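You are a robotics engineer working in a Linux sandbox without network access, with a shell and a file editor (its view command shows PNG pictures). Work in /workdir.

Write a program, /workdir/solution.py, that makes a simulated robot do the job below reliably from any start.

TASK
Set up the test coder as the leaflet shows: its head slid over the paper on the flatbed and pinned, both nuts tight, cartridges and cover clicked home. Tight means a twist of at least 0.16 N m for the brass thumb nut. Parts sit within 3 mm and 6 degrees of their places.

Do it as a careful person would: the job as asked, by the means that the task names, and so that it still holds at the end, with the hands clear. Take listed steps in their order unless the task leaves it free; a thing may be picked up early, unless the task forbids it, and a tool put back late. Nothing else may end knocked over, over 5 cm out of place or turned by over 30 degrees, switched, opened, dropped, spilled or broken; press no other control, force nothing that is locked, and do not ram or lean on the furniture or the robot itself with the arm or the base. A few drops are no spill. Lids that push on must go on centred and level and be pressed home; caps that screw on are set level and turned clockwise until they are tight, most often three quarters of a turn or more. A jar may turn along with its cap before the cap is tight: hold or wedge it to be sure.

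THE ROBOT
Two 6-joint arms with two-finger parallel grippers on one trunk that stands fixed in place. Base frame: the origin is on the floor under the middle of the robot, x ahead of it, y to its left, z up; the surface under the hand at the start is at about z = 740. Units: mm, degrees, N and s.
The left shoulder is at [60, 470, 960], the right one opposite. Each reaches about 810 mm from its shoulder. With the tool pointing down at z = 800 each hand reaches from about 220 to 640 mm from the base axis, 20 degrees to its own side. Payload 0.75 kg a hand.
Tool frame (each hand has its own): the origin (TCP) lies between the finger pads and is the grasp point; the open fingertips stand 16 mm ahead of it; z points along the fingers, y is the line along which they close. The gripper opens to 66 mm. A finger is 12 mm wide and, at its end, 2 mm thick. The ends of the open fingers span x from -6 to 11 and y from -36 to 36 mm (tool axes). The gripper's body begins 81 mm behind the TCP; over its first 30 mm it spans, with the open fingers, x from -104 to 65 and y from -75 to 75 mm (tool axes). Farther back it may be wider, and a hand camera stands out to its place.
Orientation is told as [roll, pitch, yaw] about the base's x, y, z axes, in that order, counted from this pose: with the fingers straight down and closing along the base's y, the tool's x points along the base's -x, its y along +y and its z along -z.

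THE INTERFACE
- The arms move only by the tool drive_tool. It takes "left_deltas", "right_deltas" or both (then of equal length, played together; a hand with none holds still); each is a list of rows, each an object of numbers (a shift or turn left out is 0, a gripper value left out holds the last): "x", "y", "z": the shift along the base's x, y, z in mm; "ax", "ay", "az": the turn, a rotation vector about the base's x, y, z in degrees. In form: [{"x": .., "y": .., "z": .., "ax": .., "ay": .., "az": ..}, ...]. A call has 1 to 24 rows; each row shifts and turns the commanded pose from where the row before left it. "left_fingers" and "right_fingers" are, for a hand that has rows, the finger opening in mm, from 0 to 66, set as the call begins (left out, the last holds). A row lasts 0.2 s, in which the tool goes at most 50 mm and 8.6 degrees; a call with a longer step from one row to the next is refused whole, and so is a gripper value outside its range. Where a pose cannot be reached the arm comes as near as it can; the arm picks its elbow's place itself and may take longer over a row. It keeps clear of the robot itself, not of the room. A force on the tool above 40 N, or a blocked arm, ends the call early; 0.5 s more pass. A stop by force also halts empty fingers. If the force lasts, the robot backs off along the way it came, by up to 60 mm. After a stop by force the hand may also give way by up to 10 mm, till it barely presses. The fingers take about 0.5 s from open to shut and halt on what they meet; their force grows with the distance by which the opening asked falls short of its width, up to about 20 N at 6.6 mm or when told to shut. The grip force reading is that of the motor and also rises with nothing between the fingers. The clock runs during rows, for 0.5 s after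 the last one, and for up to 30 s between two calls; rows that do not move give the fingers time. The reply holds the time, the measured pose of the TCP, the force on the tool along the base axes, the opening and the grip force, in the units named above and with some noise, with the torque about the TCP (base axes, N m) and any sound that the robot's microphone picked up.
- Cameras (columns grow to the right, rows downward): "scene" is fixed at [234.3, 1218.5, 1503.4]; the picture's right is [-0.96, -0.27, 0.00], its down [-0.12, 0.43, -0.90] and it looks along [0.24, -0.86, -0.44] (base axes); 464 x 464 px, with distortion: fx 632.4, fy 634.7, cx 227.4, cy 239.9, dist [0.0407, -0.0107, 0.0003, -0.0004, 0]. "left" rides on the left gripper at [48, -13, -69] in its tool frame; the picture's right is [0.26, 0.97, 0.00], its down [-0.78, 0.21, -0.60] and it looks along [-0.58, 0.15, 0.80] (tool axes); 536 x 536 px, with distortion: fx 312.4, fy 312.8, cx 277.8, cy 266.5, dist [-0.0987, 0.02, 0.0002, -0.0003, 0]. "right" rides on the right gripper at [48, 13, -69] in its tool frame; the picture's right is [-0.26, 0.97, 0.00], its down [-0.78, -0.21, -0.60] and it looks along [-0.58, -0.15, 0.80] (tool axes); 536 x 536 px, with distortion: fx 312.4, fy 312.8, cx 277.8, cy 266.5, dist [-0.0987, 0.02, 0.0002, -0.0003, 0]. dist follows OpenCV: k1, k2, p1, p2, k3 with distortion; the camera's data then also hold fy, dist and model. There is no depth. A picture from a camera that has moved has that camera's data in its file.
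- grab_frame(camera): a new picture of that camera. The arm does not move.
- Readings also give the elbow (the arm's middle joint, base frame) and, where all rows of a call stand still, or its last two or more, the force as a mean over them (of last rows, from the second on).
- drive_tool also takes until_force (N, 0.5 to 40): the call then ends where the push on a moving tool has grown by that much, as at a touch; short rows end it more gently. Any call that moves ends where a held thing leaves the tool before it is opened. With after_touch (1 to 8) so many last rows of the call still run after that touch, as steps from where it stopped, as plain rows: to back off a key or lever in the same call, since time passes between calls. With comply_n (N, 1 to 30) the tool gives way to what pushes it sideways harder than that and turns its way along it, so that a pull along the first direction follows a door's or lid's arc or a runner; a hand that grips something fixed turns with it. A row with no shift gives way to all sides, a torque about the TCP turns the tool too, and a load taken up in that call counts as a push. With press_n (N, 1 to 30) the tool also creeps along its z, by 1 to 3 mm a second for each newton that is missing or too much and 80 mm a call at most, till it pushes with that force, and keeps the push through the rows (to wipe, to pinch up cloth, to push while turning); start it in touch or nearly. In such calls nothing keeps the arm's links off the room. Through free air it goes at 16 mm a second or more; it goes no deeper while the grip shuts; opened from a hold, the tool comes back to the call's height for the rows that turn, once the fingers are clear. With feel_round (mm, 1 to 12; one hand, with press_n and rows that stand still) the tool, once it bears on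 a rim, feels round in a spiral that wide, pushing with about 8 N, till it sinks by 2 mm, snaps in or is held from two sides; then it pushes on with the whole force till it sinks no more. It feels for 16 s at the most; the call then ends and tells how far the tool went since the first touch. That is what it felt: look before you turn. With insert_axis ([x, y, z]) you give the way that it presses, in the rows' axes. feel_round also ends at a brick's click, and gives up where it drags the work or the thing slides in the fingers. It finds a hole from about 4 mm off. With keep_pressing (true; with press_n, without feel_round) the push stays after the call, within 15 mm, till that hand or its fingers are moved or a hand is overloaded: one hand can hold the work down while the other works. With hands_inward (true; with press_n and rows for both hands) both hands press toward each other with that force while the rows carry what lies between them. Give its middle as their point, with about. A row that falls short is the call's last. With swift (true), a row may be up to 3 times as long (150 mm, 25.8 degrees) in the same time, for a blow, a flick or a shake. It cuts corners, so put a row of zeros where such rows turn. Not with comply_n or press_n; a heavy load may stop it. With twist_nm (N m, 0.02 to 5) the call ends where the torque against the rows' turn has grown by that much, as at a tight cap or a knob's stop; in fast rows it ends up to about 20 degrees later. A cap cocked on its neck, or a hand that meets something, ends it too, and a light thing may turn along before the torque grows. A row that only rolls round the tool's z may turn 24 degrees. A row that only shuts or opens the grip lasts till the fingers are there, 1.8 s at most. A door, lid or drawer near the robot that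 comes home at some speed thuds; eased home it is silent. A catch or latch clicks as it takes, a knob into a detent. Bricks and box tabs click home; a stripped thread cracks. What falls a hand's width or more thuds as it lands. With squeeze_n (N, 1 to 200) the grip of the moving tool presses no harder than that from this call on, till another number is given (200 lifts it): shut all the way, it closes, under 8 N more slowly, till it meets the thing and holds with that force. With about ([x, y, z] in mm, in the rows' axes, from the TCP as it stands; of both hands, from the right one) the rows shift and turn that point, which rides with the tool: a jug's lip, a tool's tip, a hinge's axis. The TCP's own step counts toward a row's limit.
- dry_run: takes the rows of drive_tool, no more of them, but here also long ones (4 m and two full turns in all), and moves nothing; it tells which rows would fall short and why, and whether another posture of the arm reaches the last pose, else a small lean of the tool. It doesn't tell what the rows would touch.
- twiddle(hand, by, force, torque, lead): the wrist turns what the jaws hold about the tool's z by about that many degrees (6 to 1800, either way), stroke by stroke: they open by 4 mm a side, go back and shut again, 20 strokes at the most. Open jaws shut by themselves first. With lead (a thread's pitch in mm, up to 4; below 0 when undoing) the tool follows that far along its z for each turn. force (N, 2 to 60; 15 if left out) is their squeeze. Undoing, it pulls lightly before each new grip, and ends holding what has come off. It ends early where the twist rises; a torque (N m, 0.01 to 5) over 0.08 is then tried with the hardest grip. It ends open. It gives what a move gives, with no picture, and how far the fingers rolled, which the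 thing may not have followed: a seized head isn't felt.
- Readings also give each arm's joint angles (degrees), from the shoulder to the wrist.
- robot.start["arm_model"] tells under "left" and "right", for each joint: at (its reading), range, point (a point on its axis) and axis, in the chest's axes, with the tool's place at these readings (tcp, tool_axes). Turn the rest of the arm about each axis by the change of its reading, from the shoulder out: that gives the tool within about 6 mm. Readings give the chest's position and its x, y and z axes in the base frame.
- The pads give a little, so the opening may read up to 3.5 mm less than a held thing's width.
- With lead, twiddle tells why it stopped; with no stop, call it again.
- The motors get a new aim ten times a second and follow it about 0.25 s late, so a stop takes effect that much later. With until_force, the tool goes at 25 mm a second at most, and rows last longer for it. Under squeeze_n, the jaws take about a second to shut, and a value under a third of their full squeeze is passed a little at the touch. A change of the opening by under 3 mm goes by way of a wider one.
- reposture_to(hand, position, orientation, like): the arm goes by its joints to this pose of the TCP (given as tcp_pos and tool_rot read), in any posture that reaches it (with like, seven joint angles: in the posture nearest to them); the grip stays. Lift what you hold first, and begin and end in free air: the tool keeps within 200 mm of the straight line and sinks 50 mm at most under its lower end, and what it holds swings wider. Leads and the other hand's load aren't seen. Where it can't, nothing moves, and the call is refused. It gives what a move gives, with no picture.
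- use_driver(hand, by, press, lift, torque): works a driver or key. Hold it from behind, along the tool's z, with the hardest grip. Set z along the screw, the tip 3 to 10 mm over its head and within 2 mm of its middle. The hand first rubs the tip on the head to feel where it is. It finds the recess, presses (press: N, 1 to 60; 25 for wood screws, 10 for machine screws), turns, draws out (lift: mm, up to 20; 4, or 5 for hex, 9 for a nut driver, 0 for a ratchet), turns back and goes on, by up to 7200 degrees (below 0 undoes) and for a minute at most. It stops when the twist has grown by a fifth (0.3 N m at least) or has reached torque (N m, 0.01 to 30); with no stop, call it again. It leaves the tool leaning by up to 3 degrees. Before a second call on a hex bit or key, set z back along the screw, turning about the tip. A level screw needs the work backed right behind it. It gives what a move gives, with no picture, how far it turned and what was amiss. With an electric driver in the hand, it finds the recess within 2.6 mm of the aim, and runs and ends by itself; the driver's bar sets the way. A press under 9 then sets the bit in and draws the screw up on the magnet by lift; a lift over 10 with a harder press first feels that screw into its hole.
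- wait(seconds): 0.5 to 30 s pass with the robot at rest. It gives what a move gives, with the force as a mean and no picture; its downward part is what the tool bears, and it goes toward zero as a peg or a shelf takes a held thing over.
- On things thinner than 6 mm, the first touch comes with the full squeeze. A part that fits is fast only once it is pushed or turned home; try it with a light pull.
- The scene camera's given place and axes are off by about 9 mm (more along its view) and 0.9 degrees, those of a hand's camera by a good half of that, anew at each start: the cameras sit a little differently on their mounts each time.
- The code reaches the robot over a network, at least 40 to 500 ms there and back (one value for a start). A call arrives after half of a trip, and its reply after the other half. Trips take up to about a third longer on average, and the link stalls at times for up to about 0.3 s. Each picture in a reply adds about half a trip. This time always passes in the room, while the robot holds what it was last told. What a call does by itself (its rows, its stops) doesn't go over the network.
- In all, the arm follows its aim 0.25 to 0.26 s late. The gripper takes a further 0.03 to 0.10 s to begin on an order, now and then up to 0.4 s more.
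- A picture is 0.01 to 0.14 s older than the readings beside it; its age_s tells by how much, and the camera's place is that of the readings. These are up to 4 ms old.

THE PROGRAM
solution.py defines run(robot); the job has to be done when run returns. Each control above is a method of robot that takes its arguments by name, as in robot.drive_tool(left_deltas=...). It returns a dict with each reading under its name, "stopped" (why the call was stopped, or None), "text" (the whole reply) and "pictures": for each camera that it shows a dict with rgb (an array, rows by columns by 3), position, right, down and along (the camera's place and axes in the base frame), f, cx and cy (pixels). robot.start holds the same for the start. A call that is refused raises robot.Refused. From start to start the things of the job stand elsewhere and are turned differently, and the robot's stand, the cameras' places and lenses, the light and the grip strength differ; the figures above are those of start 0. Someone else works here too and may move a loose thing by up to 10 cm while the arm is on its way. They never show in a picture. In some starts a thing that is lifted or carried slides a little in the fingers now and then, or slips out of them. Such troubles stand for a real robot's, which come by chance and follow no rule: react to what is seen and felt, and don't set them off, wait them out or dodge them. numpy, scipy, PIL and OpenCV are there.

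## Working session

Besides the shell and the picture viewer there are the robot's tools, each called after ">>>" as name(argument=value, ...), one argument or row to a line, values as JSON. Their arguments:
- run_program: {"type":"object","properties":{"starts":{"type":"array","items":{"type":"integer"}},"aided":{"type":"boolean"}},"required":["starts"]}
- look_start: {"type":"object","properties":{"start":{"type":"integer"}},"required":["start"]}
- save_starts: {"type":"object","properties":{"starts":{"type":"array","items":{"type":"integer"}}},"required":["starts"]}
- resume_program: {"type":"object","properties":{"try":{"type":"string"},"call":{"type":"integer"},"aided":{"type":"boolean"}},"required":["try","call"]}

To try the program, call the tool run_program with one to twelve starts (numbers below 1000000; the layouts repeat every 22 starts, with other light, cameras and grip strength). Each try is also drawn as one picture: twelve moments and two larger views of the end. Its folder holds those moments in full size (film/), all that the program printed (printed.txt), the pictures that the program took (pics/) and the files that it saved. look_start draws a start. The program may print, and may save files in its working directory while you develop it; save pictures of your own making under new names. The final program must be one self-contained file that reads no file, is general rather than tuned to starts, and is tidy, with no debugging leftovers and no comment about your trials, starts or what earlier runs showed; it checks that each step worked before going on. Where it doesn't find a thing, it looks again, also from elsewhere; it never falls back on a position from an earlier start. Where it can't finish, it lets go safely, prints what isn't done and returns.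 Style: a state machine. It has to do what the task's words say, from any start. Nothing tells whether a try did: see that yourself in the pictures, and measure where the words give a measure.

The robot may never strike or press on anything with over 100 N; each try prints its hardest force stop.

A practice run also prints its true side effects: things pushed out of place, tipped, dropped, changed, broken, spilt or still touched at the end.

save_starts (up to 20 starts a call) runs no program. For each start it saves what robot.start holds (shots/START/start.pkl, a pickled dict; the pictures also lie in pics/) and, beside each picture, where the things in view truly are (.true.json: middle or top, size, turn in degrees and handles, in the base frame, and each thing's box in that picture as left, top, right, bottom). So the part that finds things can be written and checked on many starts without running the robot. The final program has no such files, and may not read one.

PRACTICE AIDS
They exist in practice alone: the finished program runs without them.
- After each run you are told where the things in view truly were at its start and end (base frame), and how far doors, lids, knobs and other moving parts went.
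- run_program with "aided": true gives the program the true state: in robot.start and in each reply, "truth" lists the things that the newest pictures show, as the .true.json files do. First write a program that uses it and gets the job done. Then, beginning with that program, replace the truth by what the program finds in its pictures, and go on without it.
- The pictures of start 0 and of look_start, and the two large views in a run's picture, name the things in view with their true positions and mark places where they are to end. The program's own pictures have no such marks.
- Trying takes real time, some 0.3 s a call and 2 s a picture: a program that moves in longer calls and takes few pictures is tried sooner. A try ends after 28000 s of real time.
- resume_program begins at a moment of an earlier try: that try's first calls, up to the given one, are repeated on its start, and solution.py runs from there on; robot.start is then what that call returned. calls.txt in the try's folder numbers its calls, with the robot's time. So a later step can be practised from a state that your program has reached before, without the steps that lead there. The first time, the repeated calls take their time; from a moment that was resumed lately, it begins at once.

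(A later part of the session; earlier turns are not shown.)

View /workdir/view/b.png

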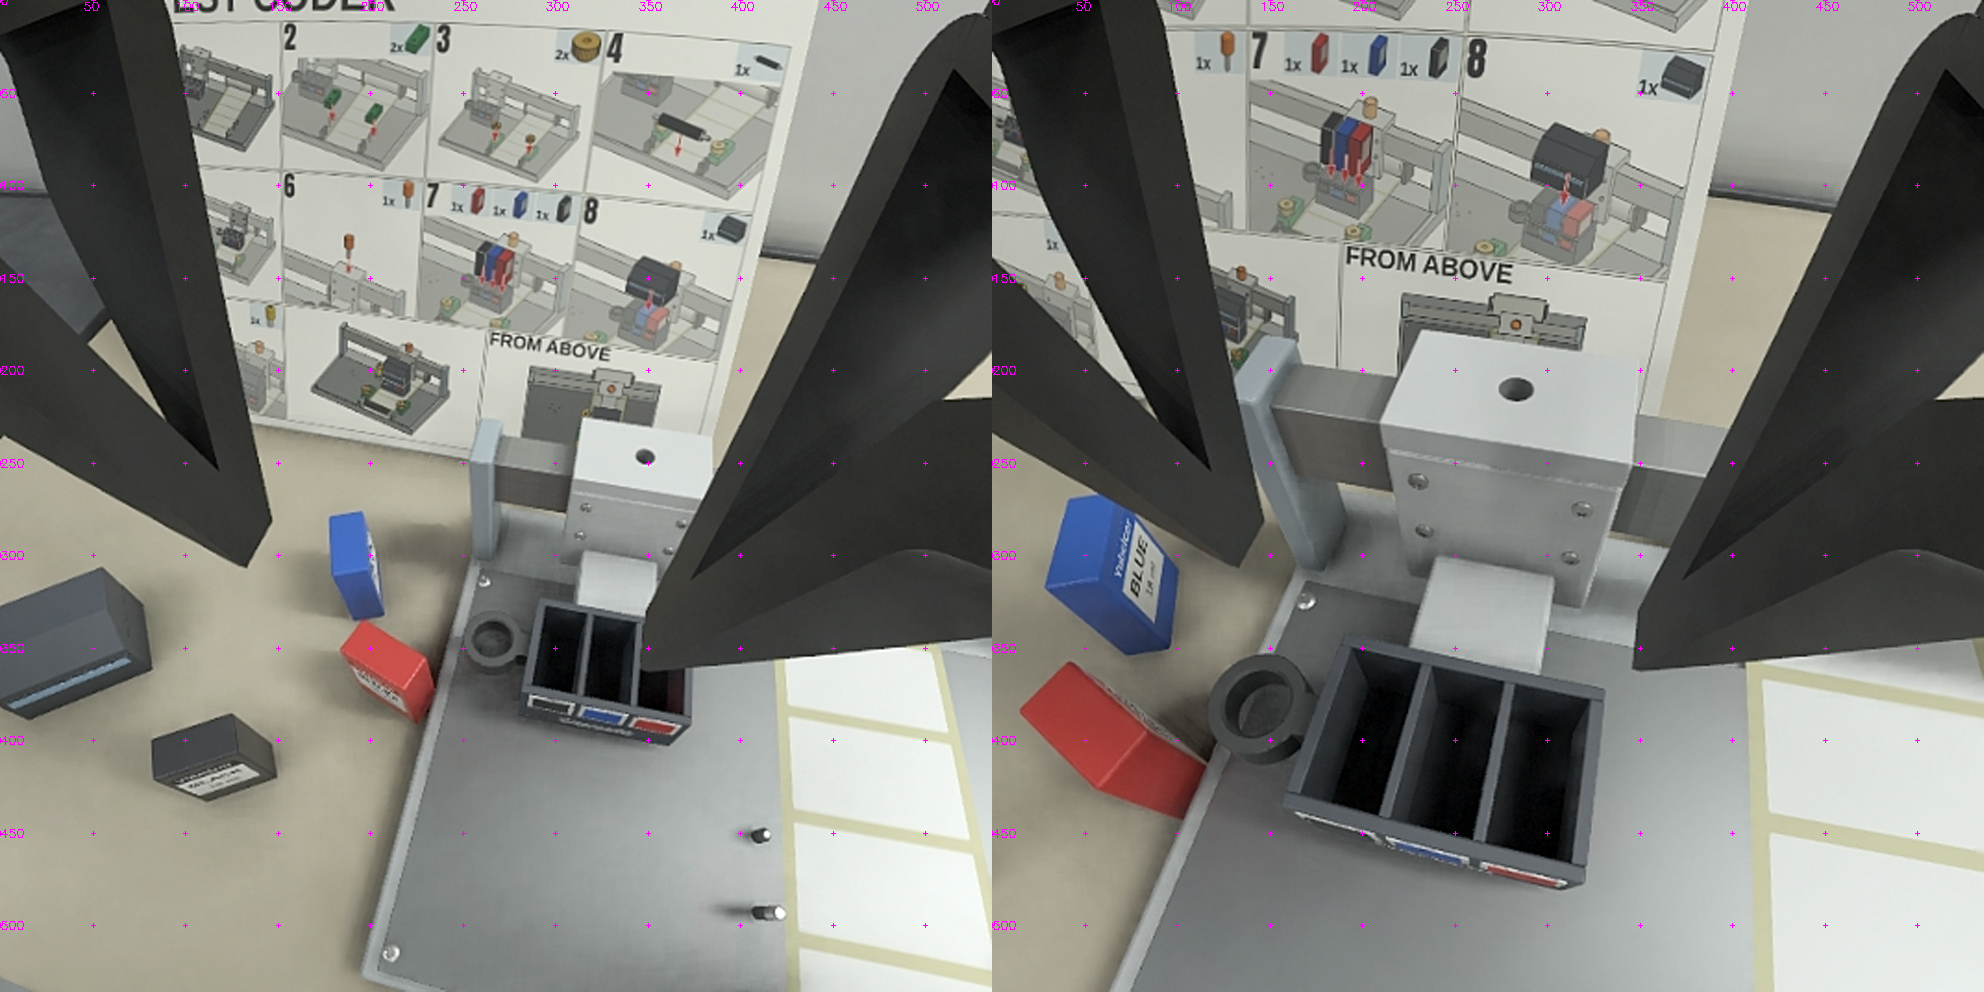

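View /workdir/view/c.png

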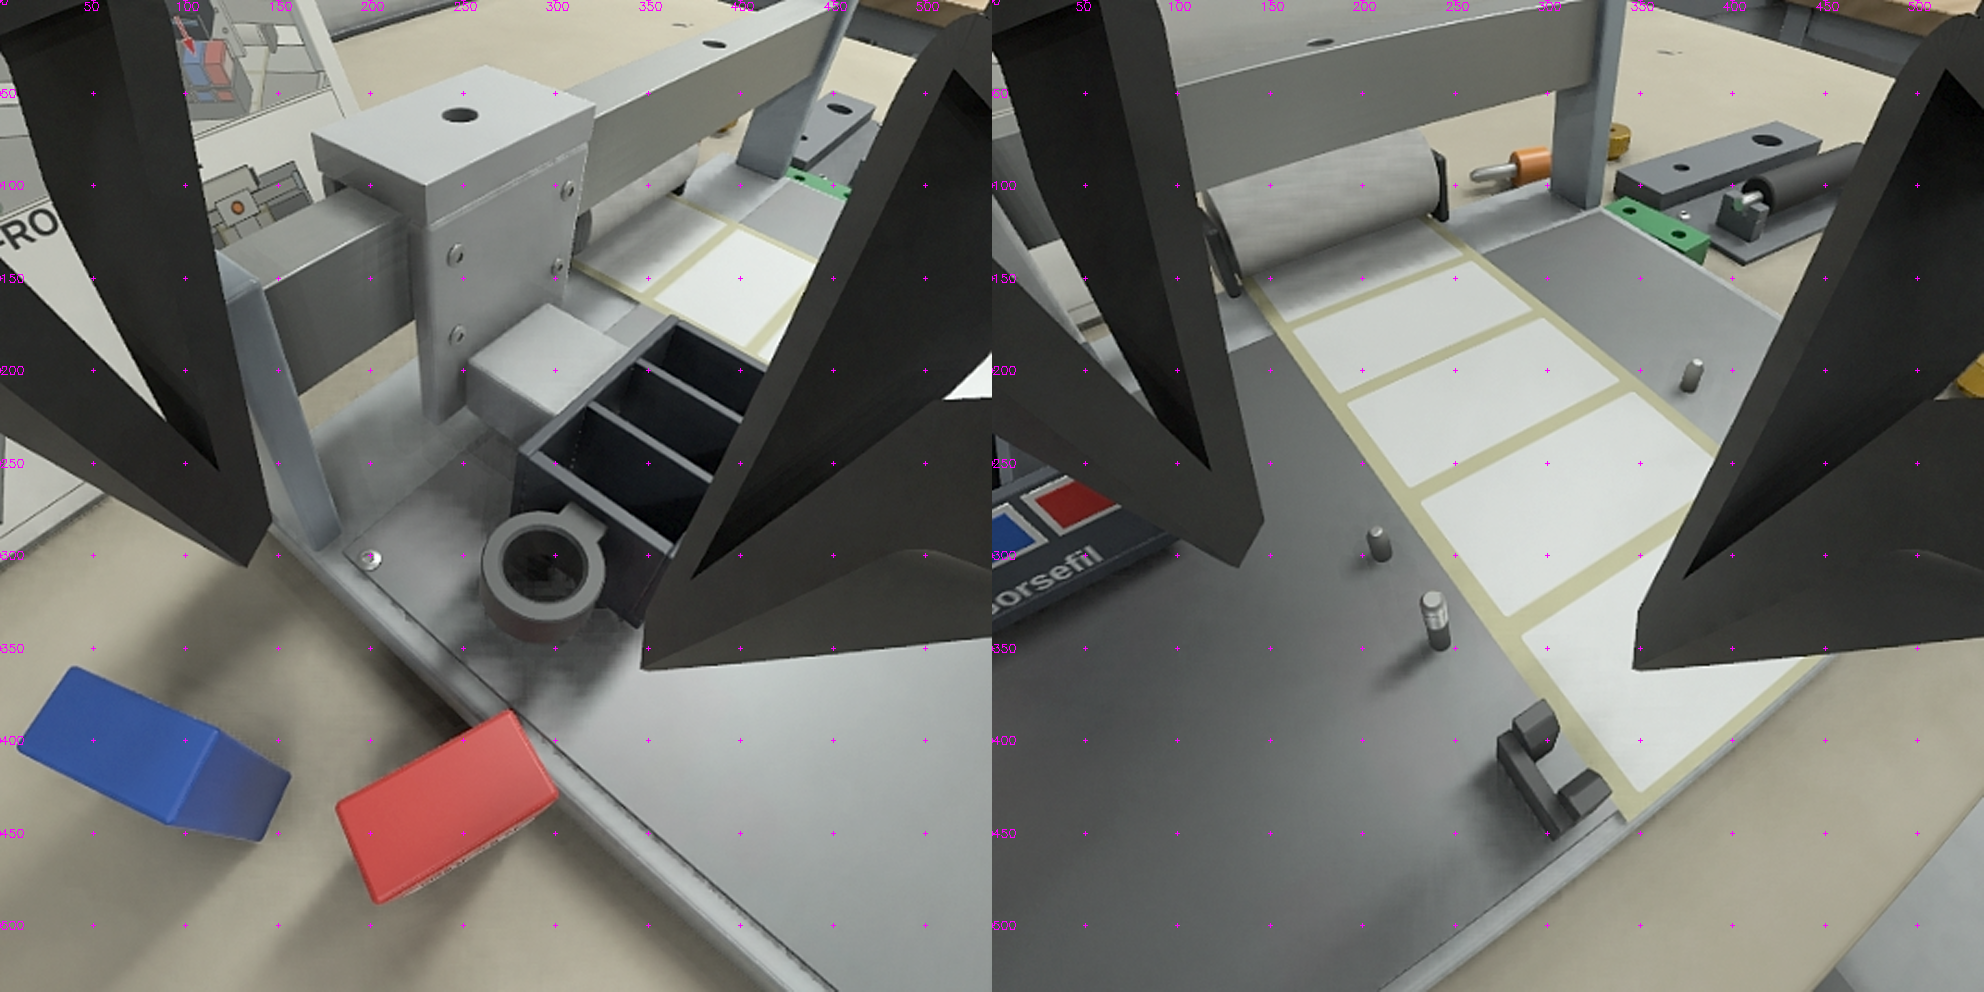

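View /workdir/view/a.png

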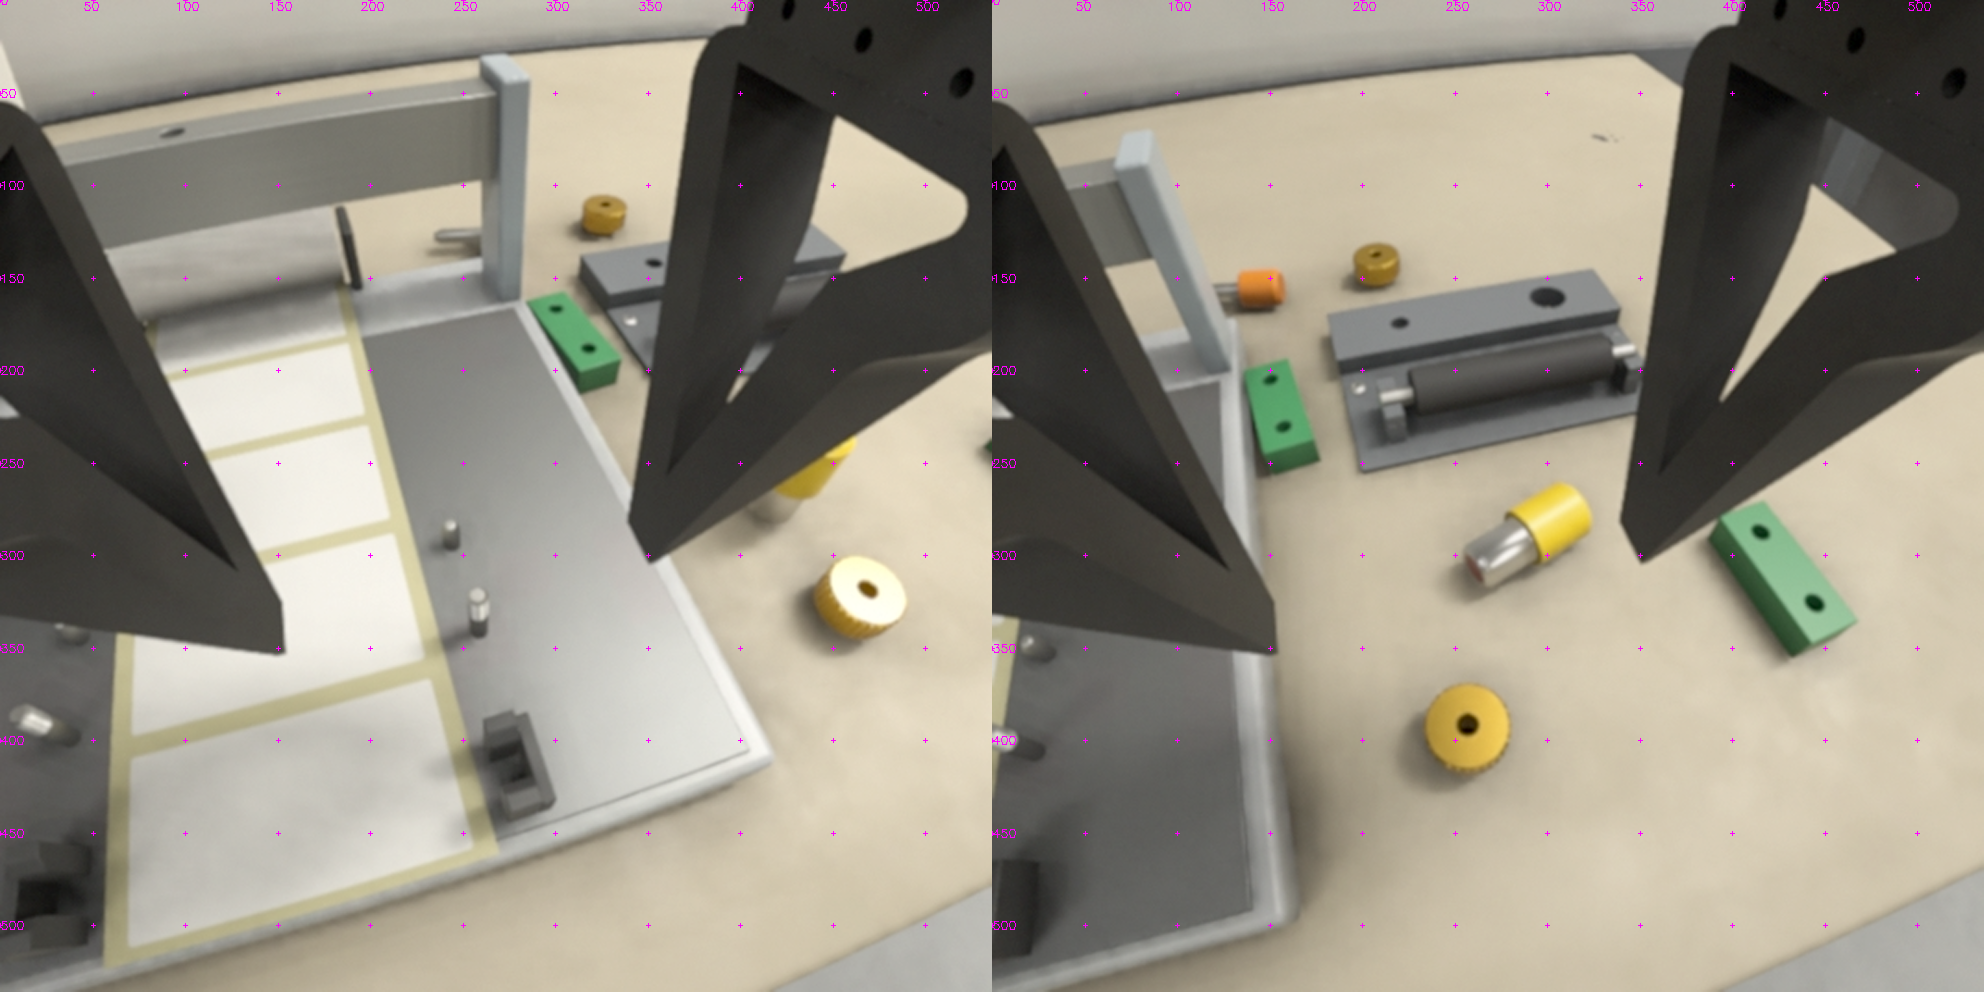

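```bash
cd /workdir; cat > tools/ba.py <<'E'
import numpy as np,json,cv2
from scipy.optimize import least_squares
from scipy.spatial.transform import Rotation as Rot
np.set_printoptions(precision=2,suppress=True,linewidth=200)
def corners(c,yaw,z):
    a=np.radians(yaw);R=np.array([[np.cos(a),-np.sin(a)],[np.sin(a),np.cos(a)]])
    return [np.r_[c+R@[i*9.7,j*19.7],z] for i in(-1,1) for j in(-1,1)]
O={
'000_left':(0,dict(cBL=(583,418),cBR=(712,436),cFL=(574,486),hole=(645,456),hBL=(538,599),hFL=(522,683),hFR=(691,717),hbFL=(519,715),hbFR=(670,744),ring=(491,636),plFL=(470,446),plFR=(492,449),plbFL=(474,558),plbFR=(492,560),dBL=(476,568),dFL=(376,965),l3FL=(787,706),l2BL=(788,716),l2FL=(794,809),l1BL=(794,822),l1FL=(798,934),l0BL=(799,947),l3FR=(948,732),l2BR=(951,744),l2FR=(969,840),l1BR=(973,855),dowLt=(765,834),dowLb=(758,836),stLt=(779,912),stLb=(757,912),blue=[(329,515),(362,511),(369,569),(332,572)],red=[(366,621),(423,655),(399,681),(340,651)],black=[(152,741),(229,713),(236,747),(152,778)])),
'006_left':(992,dict(cBL=(1420,330),cBR=(1640,362),cFL=(1380,421),cFR=(1633,464),hole=(1516,389),cbL=(1409,576),cbR=(1580,608),hBL=(1344,642),hBR=(1604,688),hFL=(1284,797),hFR=(1585,866),nBL=(1436,556),nBR=(1553,576),nFL=(1410,648),nFR=(1541,672),ring=(1259,703),plBL=(1260,337),plBR=(1297,341),plFL=(1232,400),plFR=(1266,403),plbFL=(1298,566),plbFR=(1324,570),dBL=(1297,576),l2BL=(1762,680),l2FL=(1769,813),l1BL=(1770,831),blue=[(1069,497),(1124,497),(1109,590),(1045,583)])),
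'013_left':(0,dict(cBL=(311,134),cBR=(486,65),cFL=(426,186),cFR=(595,104),hole=(460,115),nBL=(467,361),nBR=(549,303),nFL=(555,414),nFR=(627,348),hBL=(519,452),hBR=(676,316),hbFL=(638,628),ring=(543,565),rhole=(714,44),plbFL=(318,550),plbFR=(341,533),dBL=(343,552),l3BL=(652,297),l3BR=(739,228),l4FL=(642,291),l4FR=(729,222),l3FL=(747,349),prbBL=(738,168),prbFL=(779,178),blue=[(73,666),(218,728),(171,824),(17,748)],red=[(512,711),(559,796),(376,903),(336,805)])),
'018_left':(992,dict(l4FL=(1287,322),l4FR=(1463,254),l3BL=(1293,329),l3BR=(1471,260),l3FL=(1338,393),l3FR=(1534,309),l2BL=(1347,402),l2BR=(1544,318),l2FL=(1410,487),l2FR=(1620,380),l1BL=(1420,501),l1BR=(1633,392),l1FL=(1506,616),l0BL=(1521,635),l0FL=(1640,793),pFL=(1628,822),dowLt=(1376,531),dowLb=(1382,553),stLt=(1434,599),stLb=(1439,642),dowRt=(1698,362),dowRb=(1690,386),rhole=(1321,42),prbBL=(1552,200),prbFL=(1588,210),prbFR=(1602,206),dBR=(1601,210),kBL=(1616,171),kFL=(1654,192),kBR=(1777,122),kFR=(1820,137),ks=(1681,167),kl=(1767,141),kpFL=(1743,261),g1a=(1629,210),g1b=(1678,235))),
'032_right':(0,dict(l0BL=(130,759),l0BR=(430,678),l0FL=(127,948),l0FR=(474,846),l1FL=(132,736),l1FR=(425,658),l1BR=(393,533),l2FR=(389,518),l2BR=(368,424),l3FR=(365,413),l3BR=(349,343),l4FR=(346,335),pFL=(103,966),pFR=(499,851),dFR=(751,749),dBR=(517,307),dowRt=(451,524),dowRb=(452,544),stRt=(478,594),stRb=(479,630),stLt=(18,716),stLb=(68,735),rhole=(173,132),prBL=(482,57),prBR=(507,54),prFL=(499,82),prFR=(529,79),prbFL=(500,301),prbFR=(521,298),kBL=(580,255),kFL=(607,296),ks=(654,262),kFR=(846,254),g1a=(555,309),g1b=(588,348),n1=(867,589),n2=(605,204))),
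'055_right':(992,dict(prBL=(1125,134),prBR=(1151,130),prFL=(1115,171),prFR=(1147,166),prbFL=(1206,374),prbFR=(1230,370),dBR=(1220,380),dFR=(1252,910),kBL=(1327,314),kBR=(1593,269),kFL=(1337,361),kFR=(1620,309),ks=(1400,322),kl=(1547,297),kpFL=(1363,469),g1a=(1270,379),g1b=(1283,426),g2a=(1761,531),g2b=(1814,602),n1=(1467,724),n2=(1375,254)))}
P=dict(zb=754,cx0=500,cx1=545,cy=147,cw=30,cz=860,hx=520,cb=780,hx0=430,hx1=475,hy0=110,hy1=185,hz=800,hzb=770,rx=455,ry=205,rz=800,nw=15,nz=800,px0=510,px1=535,pl0=210,pl1=220,pr0=-120,pr1=-110,pz=850,pzb=752,dx0=290,dx1=500,dy0=-115,dy1=215,py=-10,lw=40,lx0=295,lp=50,ll=45,pw=45,ppx=290,sx=350,dx=385,sy=55,sz=780,dz=768,rhz=845,rhy=-10,kx0=490,kx1=520,ky0=-320,ky1=-180,kz=756,kx=505,ksy=-210,kly=-290,kpx=440,kpz=743,gh=16)
def pts(p):
    g=type('g',(),p); D={}
    def rect(n,x0,x1,y0,y1,z): D.update({n+'FL':(x0,y1,z),n+'FR':(x0,y0,z),n+'BL':(x1,y1,z),n+'BR':(x1,y0,z)})
    rect('c',g.cx0,g.cx1,g.cy-g.cw,g.cy+g.cw,g.cz); D['hole']=(g.hx,g.cy,g.cz); D['cbL']=(g.cx0,g.cy+g.cw,g.cb); D['cbR']=(g.cx0,g.cy-g.cw,g.cb)
    rect('h',g.hx0,g.hx1,g.hy0,g.hy1,g.hz); rect('hb',g.hx0,g.hx1,g.hy0,g.hy1,g.hzb); D['ring']=(g.rx,g.ry,g.rz)
    rect('n',g.hx1,g.cx0,g.cy-g.nw,g.cy+g.nw,g.nz)
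    rect('pl',g.px0,g.px1,g.pl0,g.pl1,g.pz); rect('plb',g.px0,g.px1,g.pl0,g.pl1,g.pzb);rect('pr',g.px0,g.px1,g.pr0,g.pr1,g.pz); rect('prb',g.px0,g.px1,g.pr0,g.pr1,g.pzb)
    rect('d',g.dx0,g.dx1,g.dy0,g.dy1,g.zb); rect('p',g.ppx,0,g.py-g.pw,g.py+g.pw,g.zb)
    for i in range(5): rect(f'l{i}',g.lx0+i*g.lp,g.lx0+i*g.lp+g.ll,g.py-g.lw,g.py+g.lw,g.zb)
    for n,s in(('L',1),('R',-1)):
        D['dow'+n+'t']=(g.dx,g.py+s*g.sy,g.dz);D['dow'+n+'b']=(g.dx,g.py+s*g.sy,g.zb);D['st'+n+'t']=(g.sx,g.py+s*g.sy,g.sz);D['st'+n+'b']=(g.sx,g.py+s*g.sy,g.zb)
    D['rhole']=(g.hx,g.rhy,g.rhz); rect('k',g.kx0,g.kx1,g.ky0,g.ky1,g.kz); D['ks']=(g.kx,g.ksy,g.kz);D['kl']=(g.kx,g.kly,g.kz);D['kpFL']=(g.kpx,g.ky1,g.kpz)
    for n,c,y in(('g1',(479,-145),-84),('g2',(342,-317),-85)):
        a=np.radians(y+90)
        for m,s in(('a',1),('b',-1)): D[n+m]=(c[0]+s*g.gh*np.cos(a),c[1]+s*g.gh*np.sin(a),756)
    D['n1']=(322,-189,757);D['n2']=(581,-209,757)
    D['blue']=corners(np.array((473,293)),-66,800);D['red']=corners(np.array((416,253)),-19,800);D['black']=corners(np.array((353,325)),33,800)
    return D
C={k:json.load(open(f'runs/006_start20/pics/{k}.json')) for k in O}
def proj(c,x,X):
    R=Rot.from_rotvec(x[3:],degrees=True).as_matrix()@np.array([c['right'],c['down'],c['along']]).T
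    Y=(np.array(X,float).reshape(-1,3)-c['position']-x[:3])@R
    u=Y[:,:2]/Y[:,2:];r2=(u**2).sum(1,keepdims=True);u=u*(1+c['dist'][0]*r2+c['dist'][1]*r2*r2)
    return u*[c['f'],c['fy']]+[c['cx'],c['cy']]
def res(v,pr=False):
    p=dict(zip(P,v));D=pts(p);o=[]
    for i,(k,(off,ob)) in enumerate(O.items()):
        x=v[len(P)+6*i:][:6]
        for n,q in ob.items():
            q=535-((np.array(q,float).reshape(-1,2)-[off,0]+.5)/1.85-.5);u=proj(C[k],x,D[n])
            e=(u.mean(0)-q.mean(0))*(1.5 if len(u)>1 else 1)
            if pr and np.abs(e).max()>1.8: print(k,n,e)
            o+=list(e)
        o+=list(x/[30,30,30,10,10,10])
    return np.array(o)
r=least_squares(res,np.r_[list(P.values()),np.zeros(6*len(O))],loss='soft_l1');res(r.x,True)
print({k:round(float(v),1) for k,v in zip(P,r.x)});print(r.x[len(P):].reshape(-1,6),np.sqrt(np.mean(r.fun**2)))
E
python3 tools/ba.py
```

```text
000_left cFL [0.45 4.2 ]
000_left hFL [ 1.11 -3.18]
000_left hFR [ 0.35 -3.67]
000_left plFL [-0.46 -5.78]
000_left plFR [-0.4 -6.1]
000_left l1FL [-0.41  1.86]
006_left cBR [2.73 0.95]
006_left cFL [-1.12 -3.85]
006_left hBL [-2.27  5.16]
006_left hBR [0.19 4.12]
006_left hFL [-6.11 -0.28]
006_left hFR [-2.64  2.48]
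006_left nBL [-0.14  3.19]
006_left nBR [-0.31  3.13]
006_left plBL [-2.3  -0.35]
006_left plFL [3.07 0.73]
006_left plFR [ 2.79 -0.29]
006_left plbFL [-0.94  2.74]
006_left plbFR [-0.1   2.43]
006_left dBL [-3.57 -0.08]
006_left l2BL [  0.67 -67.28]
006_left l2FL [  0.18 -82.11]
006_left l1BL [  0.1  -85.93]
006_left blue [ 4.59 -0.58]
013_left cFR [-2.16  1.03]
013_left nFL [-3.81 -3.81]
013_left nFR [-7.35 -1.39]
013_left l3FL [1.5  1.84]
013_left prbBL [0.24 2.5 ]
013_left red [0.81 3.39]
018_left prbBL [0.52 5.35]
018_left kFL [-3.48 -1.31]
032_right prFL [-2.24  0.52]
055_right prFL [-0.17  2.08]
055_right prFR [0.57 2.31]
{'zb': 762.4, 'cx0': 492.2, 'cx1': 532.3, 'cy': 145.7, 'cw': 31.9, 'cz': 862.1, 'hx': 513.1, 'cb': 781.2, 'hx0': 409.9, 'hx1': 457.0, 'hy0': 107.9, 'hy1': 184.6, 'hz': 808.2, 'hzb': 770.7, 'rx': 432.5, 'ry': 204.0, 'rz': 806.1, 'nw': 19.7, 'nz': 804.7, 'px0': 500.6, 'px1': 528.3, 'pl0': 216.9, 'pl1': 227.7, 'pr0': -127.2, 'pr1': -116.9, 'pz': 855.3, 'pzb': 760.9, 'dx0': 290.0, 'dx1': 493.4, 'dy0': -122.0, 'dy1': 223.0, 'py': 0.2, 'lw': 43.2, 'lx0': 289.7, 'lp': 52.1, 'll': 45.8, 'pw': 49.2, 'ppx': 287.1, 'sx': 345.8, 'dx': 377.6, 'sy': 61.4, 'sz': 785.4, 'dz': 773.5, 'rhz': 850.5, 'rhy': 0.2, 'kx0': 503.5, 'kx1': 539.9, 'ky0': -325.6, 'ky1': -175.5, 'kz': 752.8, 'kx': 522.0, 'ksy': -211.2, 'kly': -291.3, 'kpx': 441.2, 'kpz': 742.5, 'gh': 16.0}
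[[ 0.66 -1.21 -3.24  0.46 -0.85 -1.78]
 [ 2.77  4.81  4.84 -0.61  1.09 -4.03]
 [-2.11 -3.71 -0.42  1.21 -0.59 -2.05]
 [ 2.24 -2.6  -2.04  1.01 -0.18 -2.2 ]
 [-3.13 -2.57  7.98  1.28  0.71 -1.46]
 [-4.22 -0.91  7.27  1.27  0.29 -1.91]] 6.973312896906289
```

```bash
cd /workdir; sed -i 's/l2BL=(1762,680),l2FL=(1769,813),l1BL=(1770,831)/l3BL=(1762,680),l3FL=(1769,813),l2BL=(1770,831)/; s/nFL=(555,414),nFR=(627,348),//; s/,plFL=(470,446),plFR=(492,449)//' tools/ba.py; python3 tools/ba.py
```

```text
000_left cFL [0.58 4.41]
000_left hFL [ 0.21 -2.06]
000_left hFR [ 0.19 -2.14]
006_left cbR [-2.02 -1.03]
006_left hBL [-0.75  4.48]
006_left hFR [-0.14 -3.4 ]
006_left nFL [ 1.35 -2.38]
006_left nFR [ 1.62 -4.44]
006_left plBL [-4.17 -0.86]
006_left plFL [3.27 1.52]
006_left plFR [4.26 0.53]
006_left dBL [-3.7  -2.71]
006_left blue [2.65 1.13]
013_left cFR [-1.89  0.57]
013_left hbFL [2.29 0.38]
013_left prbBL [0.47 3.  ]
013_left red [0.03 2.08]
018_left prbBL [0.79 5.9 ]
018_left kFL [-3.42 -1.32]
032_right prFL [-2.35  0.19]
032_right kFL [-0.48  1.82]
{'zb': 762.9, 'cx0': 493.1, 'cx1': 533.1, 'cy': 145.2, 'cw': 31.9, 'cz': 861.7, 'hx': 513.5, 'cb': 785.0, 'hx0': 411.2, 'hx1': 457.5, 'hy0': 107.2, 'hy1': 183.7, 'hz': 807.7, 'hzb': 768.1, 'rx': 433.7, 'ry': 202.6, 'rz': 803.2, 'nw': 19.6, 'nz': 803.9, 'px0': 500.0, 'px1': 528.1, 'pl0': 217.2, 'pl1': 227.6, 'pr0': -127.0, 'pr1': -116.8, 'pz': 855.3, 'pzb': 761.7, 'dx0': 289.6, 'dx1': 493.2, 'dy0': -121.8, 'dy1': 223.1, 'py': 0.2, 'lw': 43.1, 'lx0': 289.2, 'lp': 51.9, 'll': 45.6, 'pw': 49.0, 'ppx': 286.6, 'sx': 345.1, 'dx': 376.9, 'sy': 61.2, 'sz': 785.9, 'dz': 774.0, 'rhz': 850.5, 'rhy': 0.2, 'kx0': 503.1, 'kx1': 539.4, 'ky0': -325.2, 'ky1': -175.3, 'kz': 753.2, 'kx': 521.6, 'ksy': -210.9, 'kly': -291.0, 'kpx': 440.8, 'kpz':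 743.0, 'gh': 16.0}
[[ 1.12 -2.12 -2.18  0.62 -0.68 -1.86]
 [ 0.49 -1.92 -0.9   0.79 -0.9  -2.18]
 [-1.04 -3.56 -0.11  1.11 -0.24 -2.13]
 [ 1.62 -2.8  -2.01  0.98 -0.2  -2.14]
 [-3.7  -2.38  8.04  1.26  0.68 -1.44]
 [-4.19 -0.79  7.66  1.28  0.35 -1.91]] 0.9734888093187969
```

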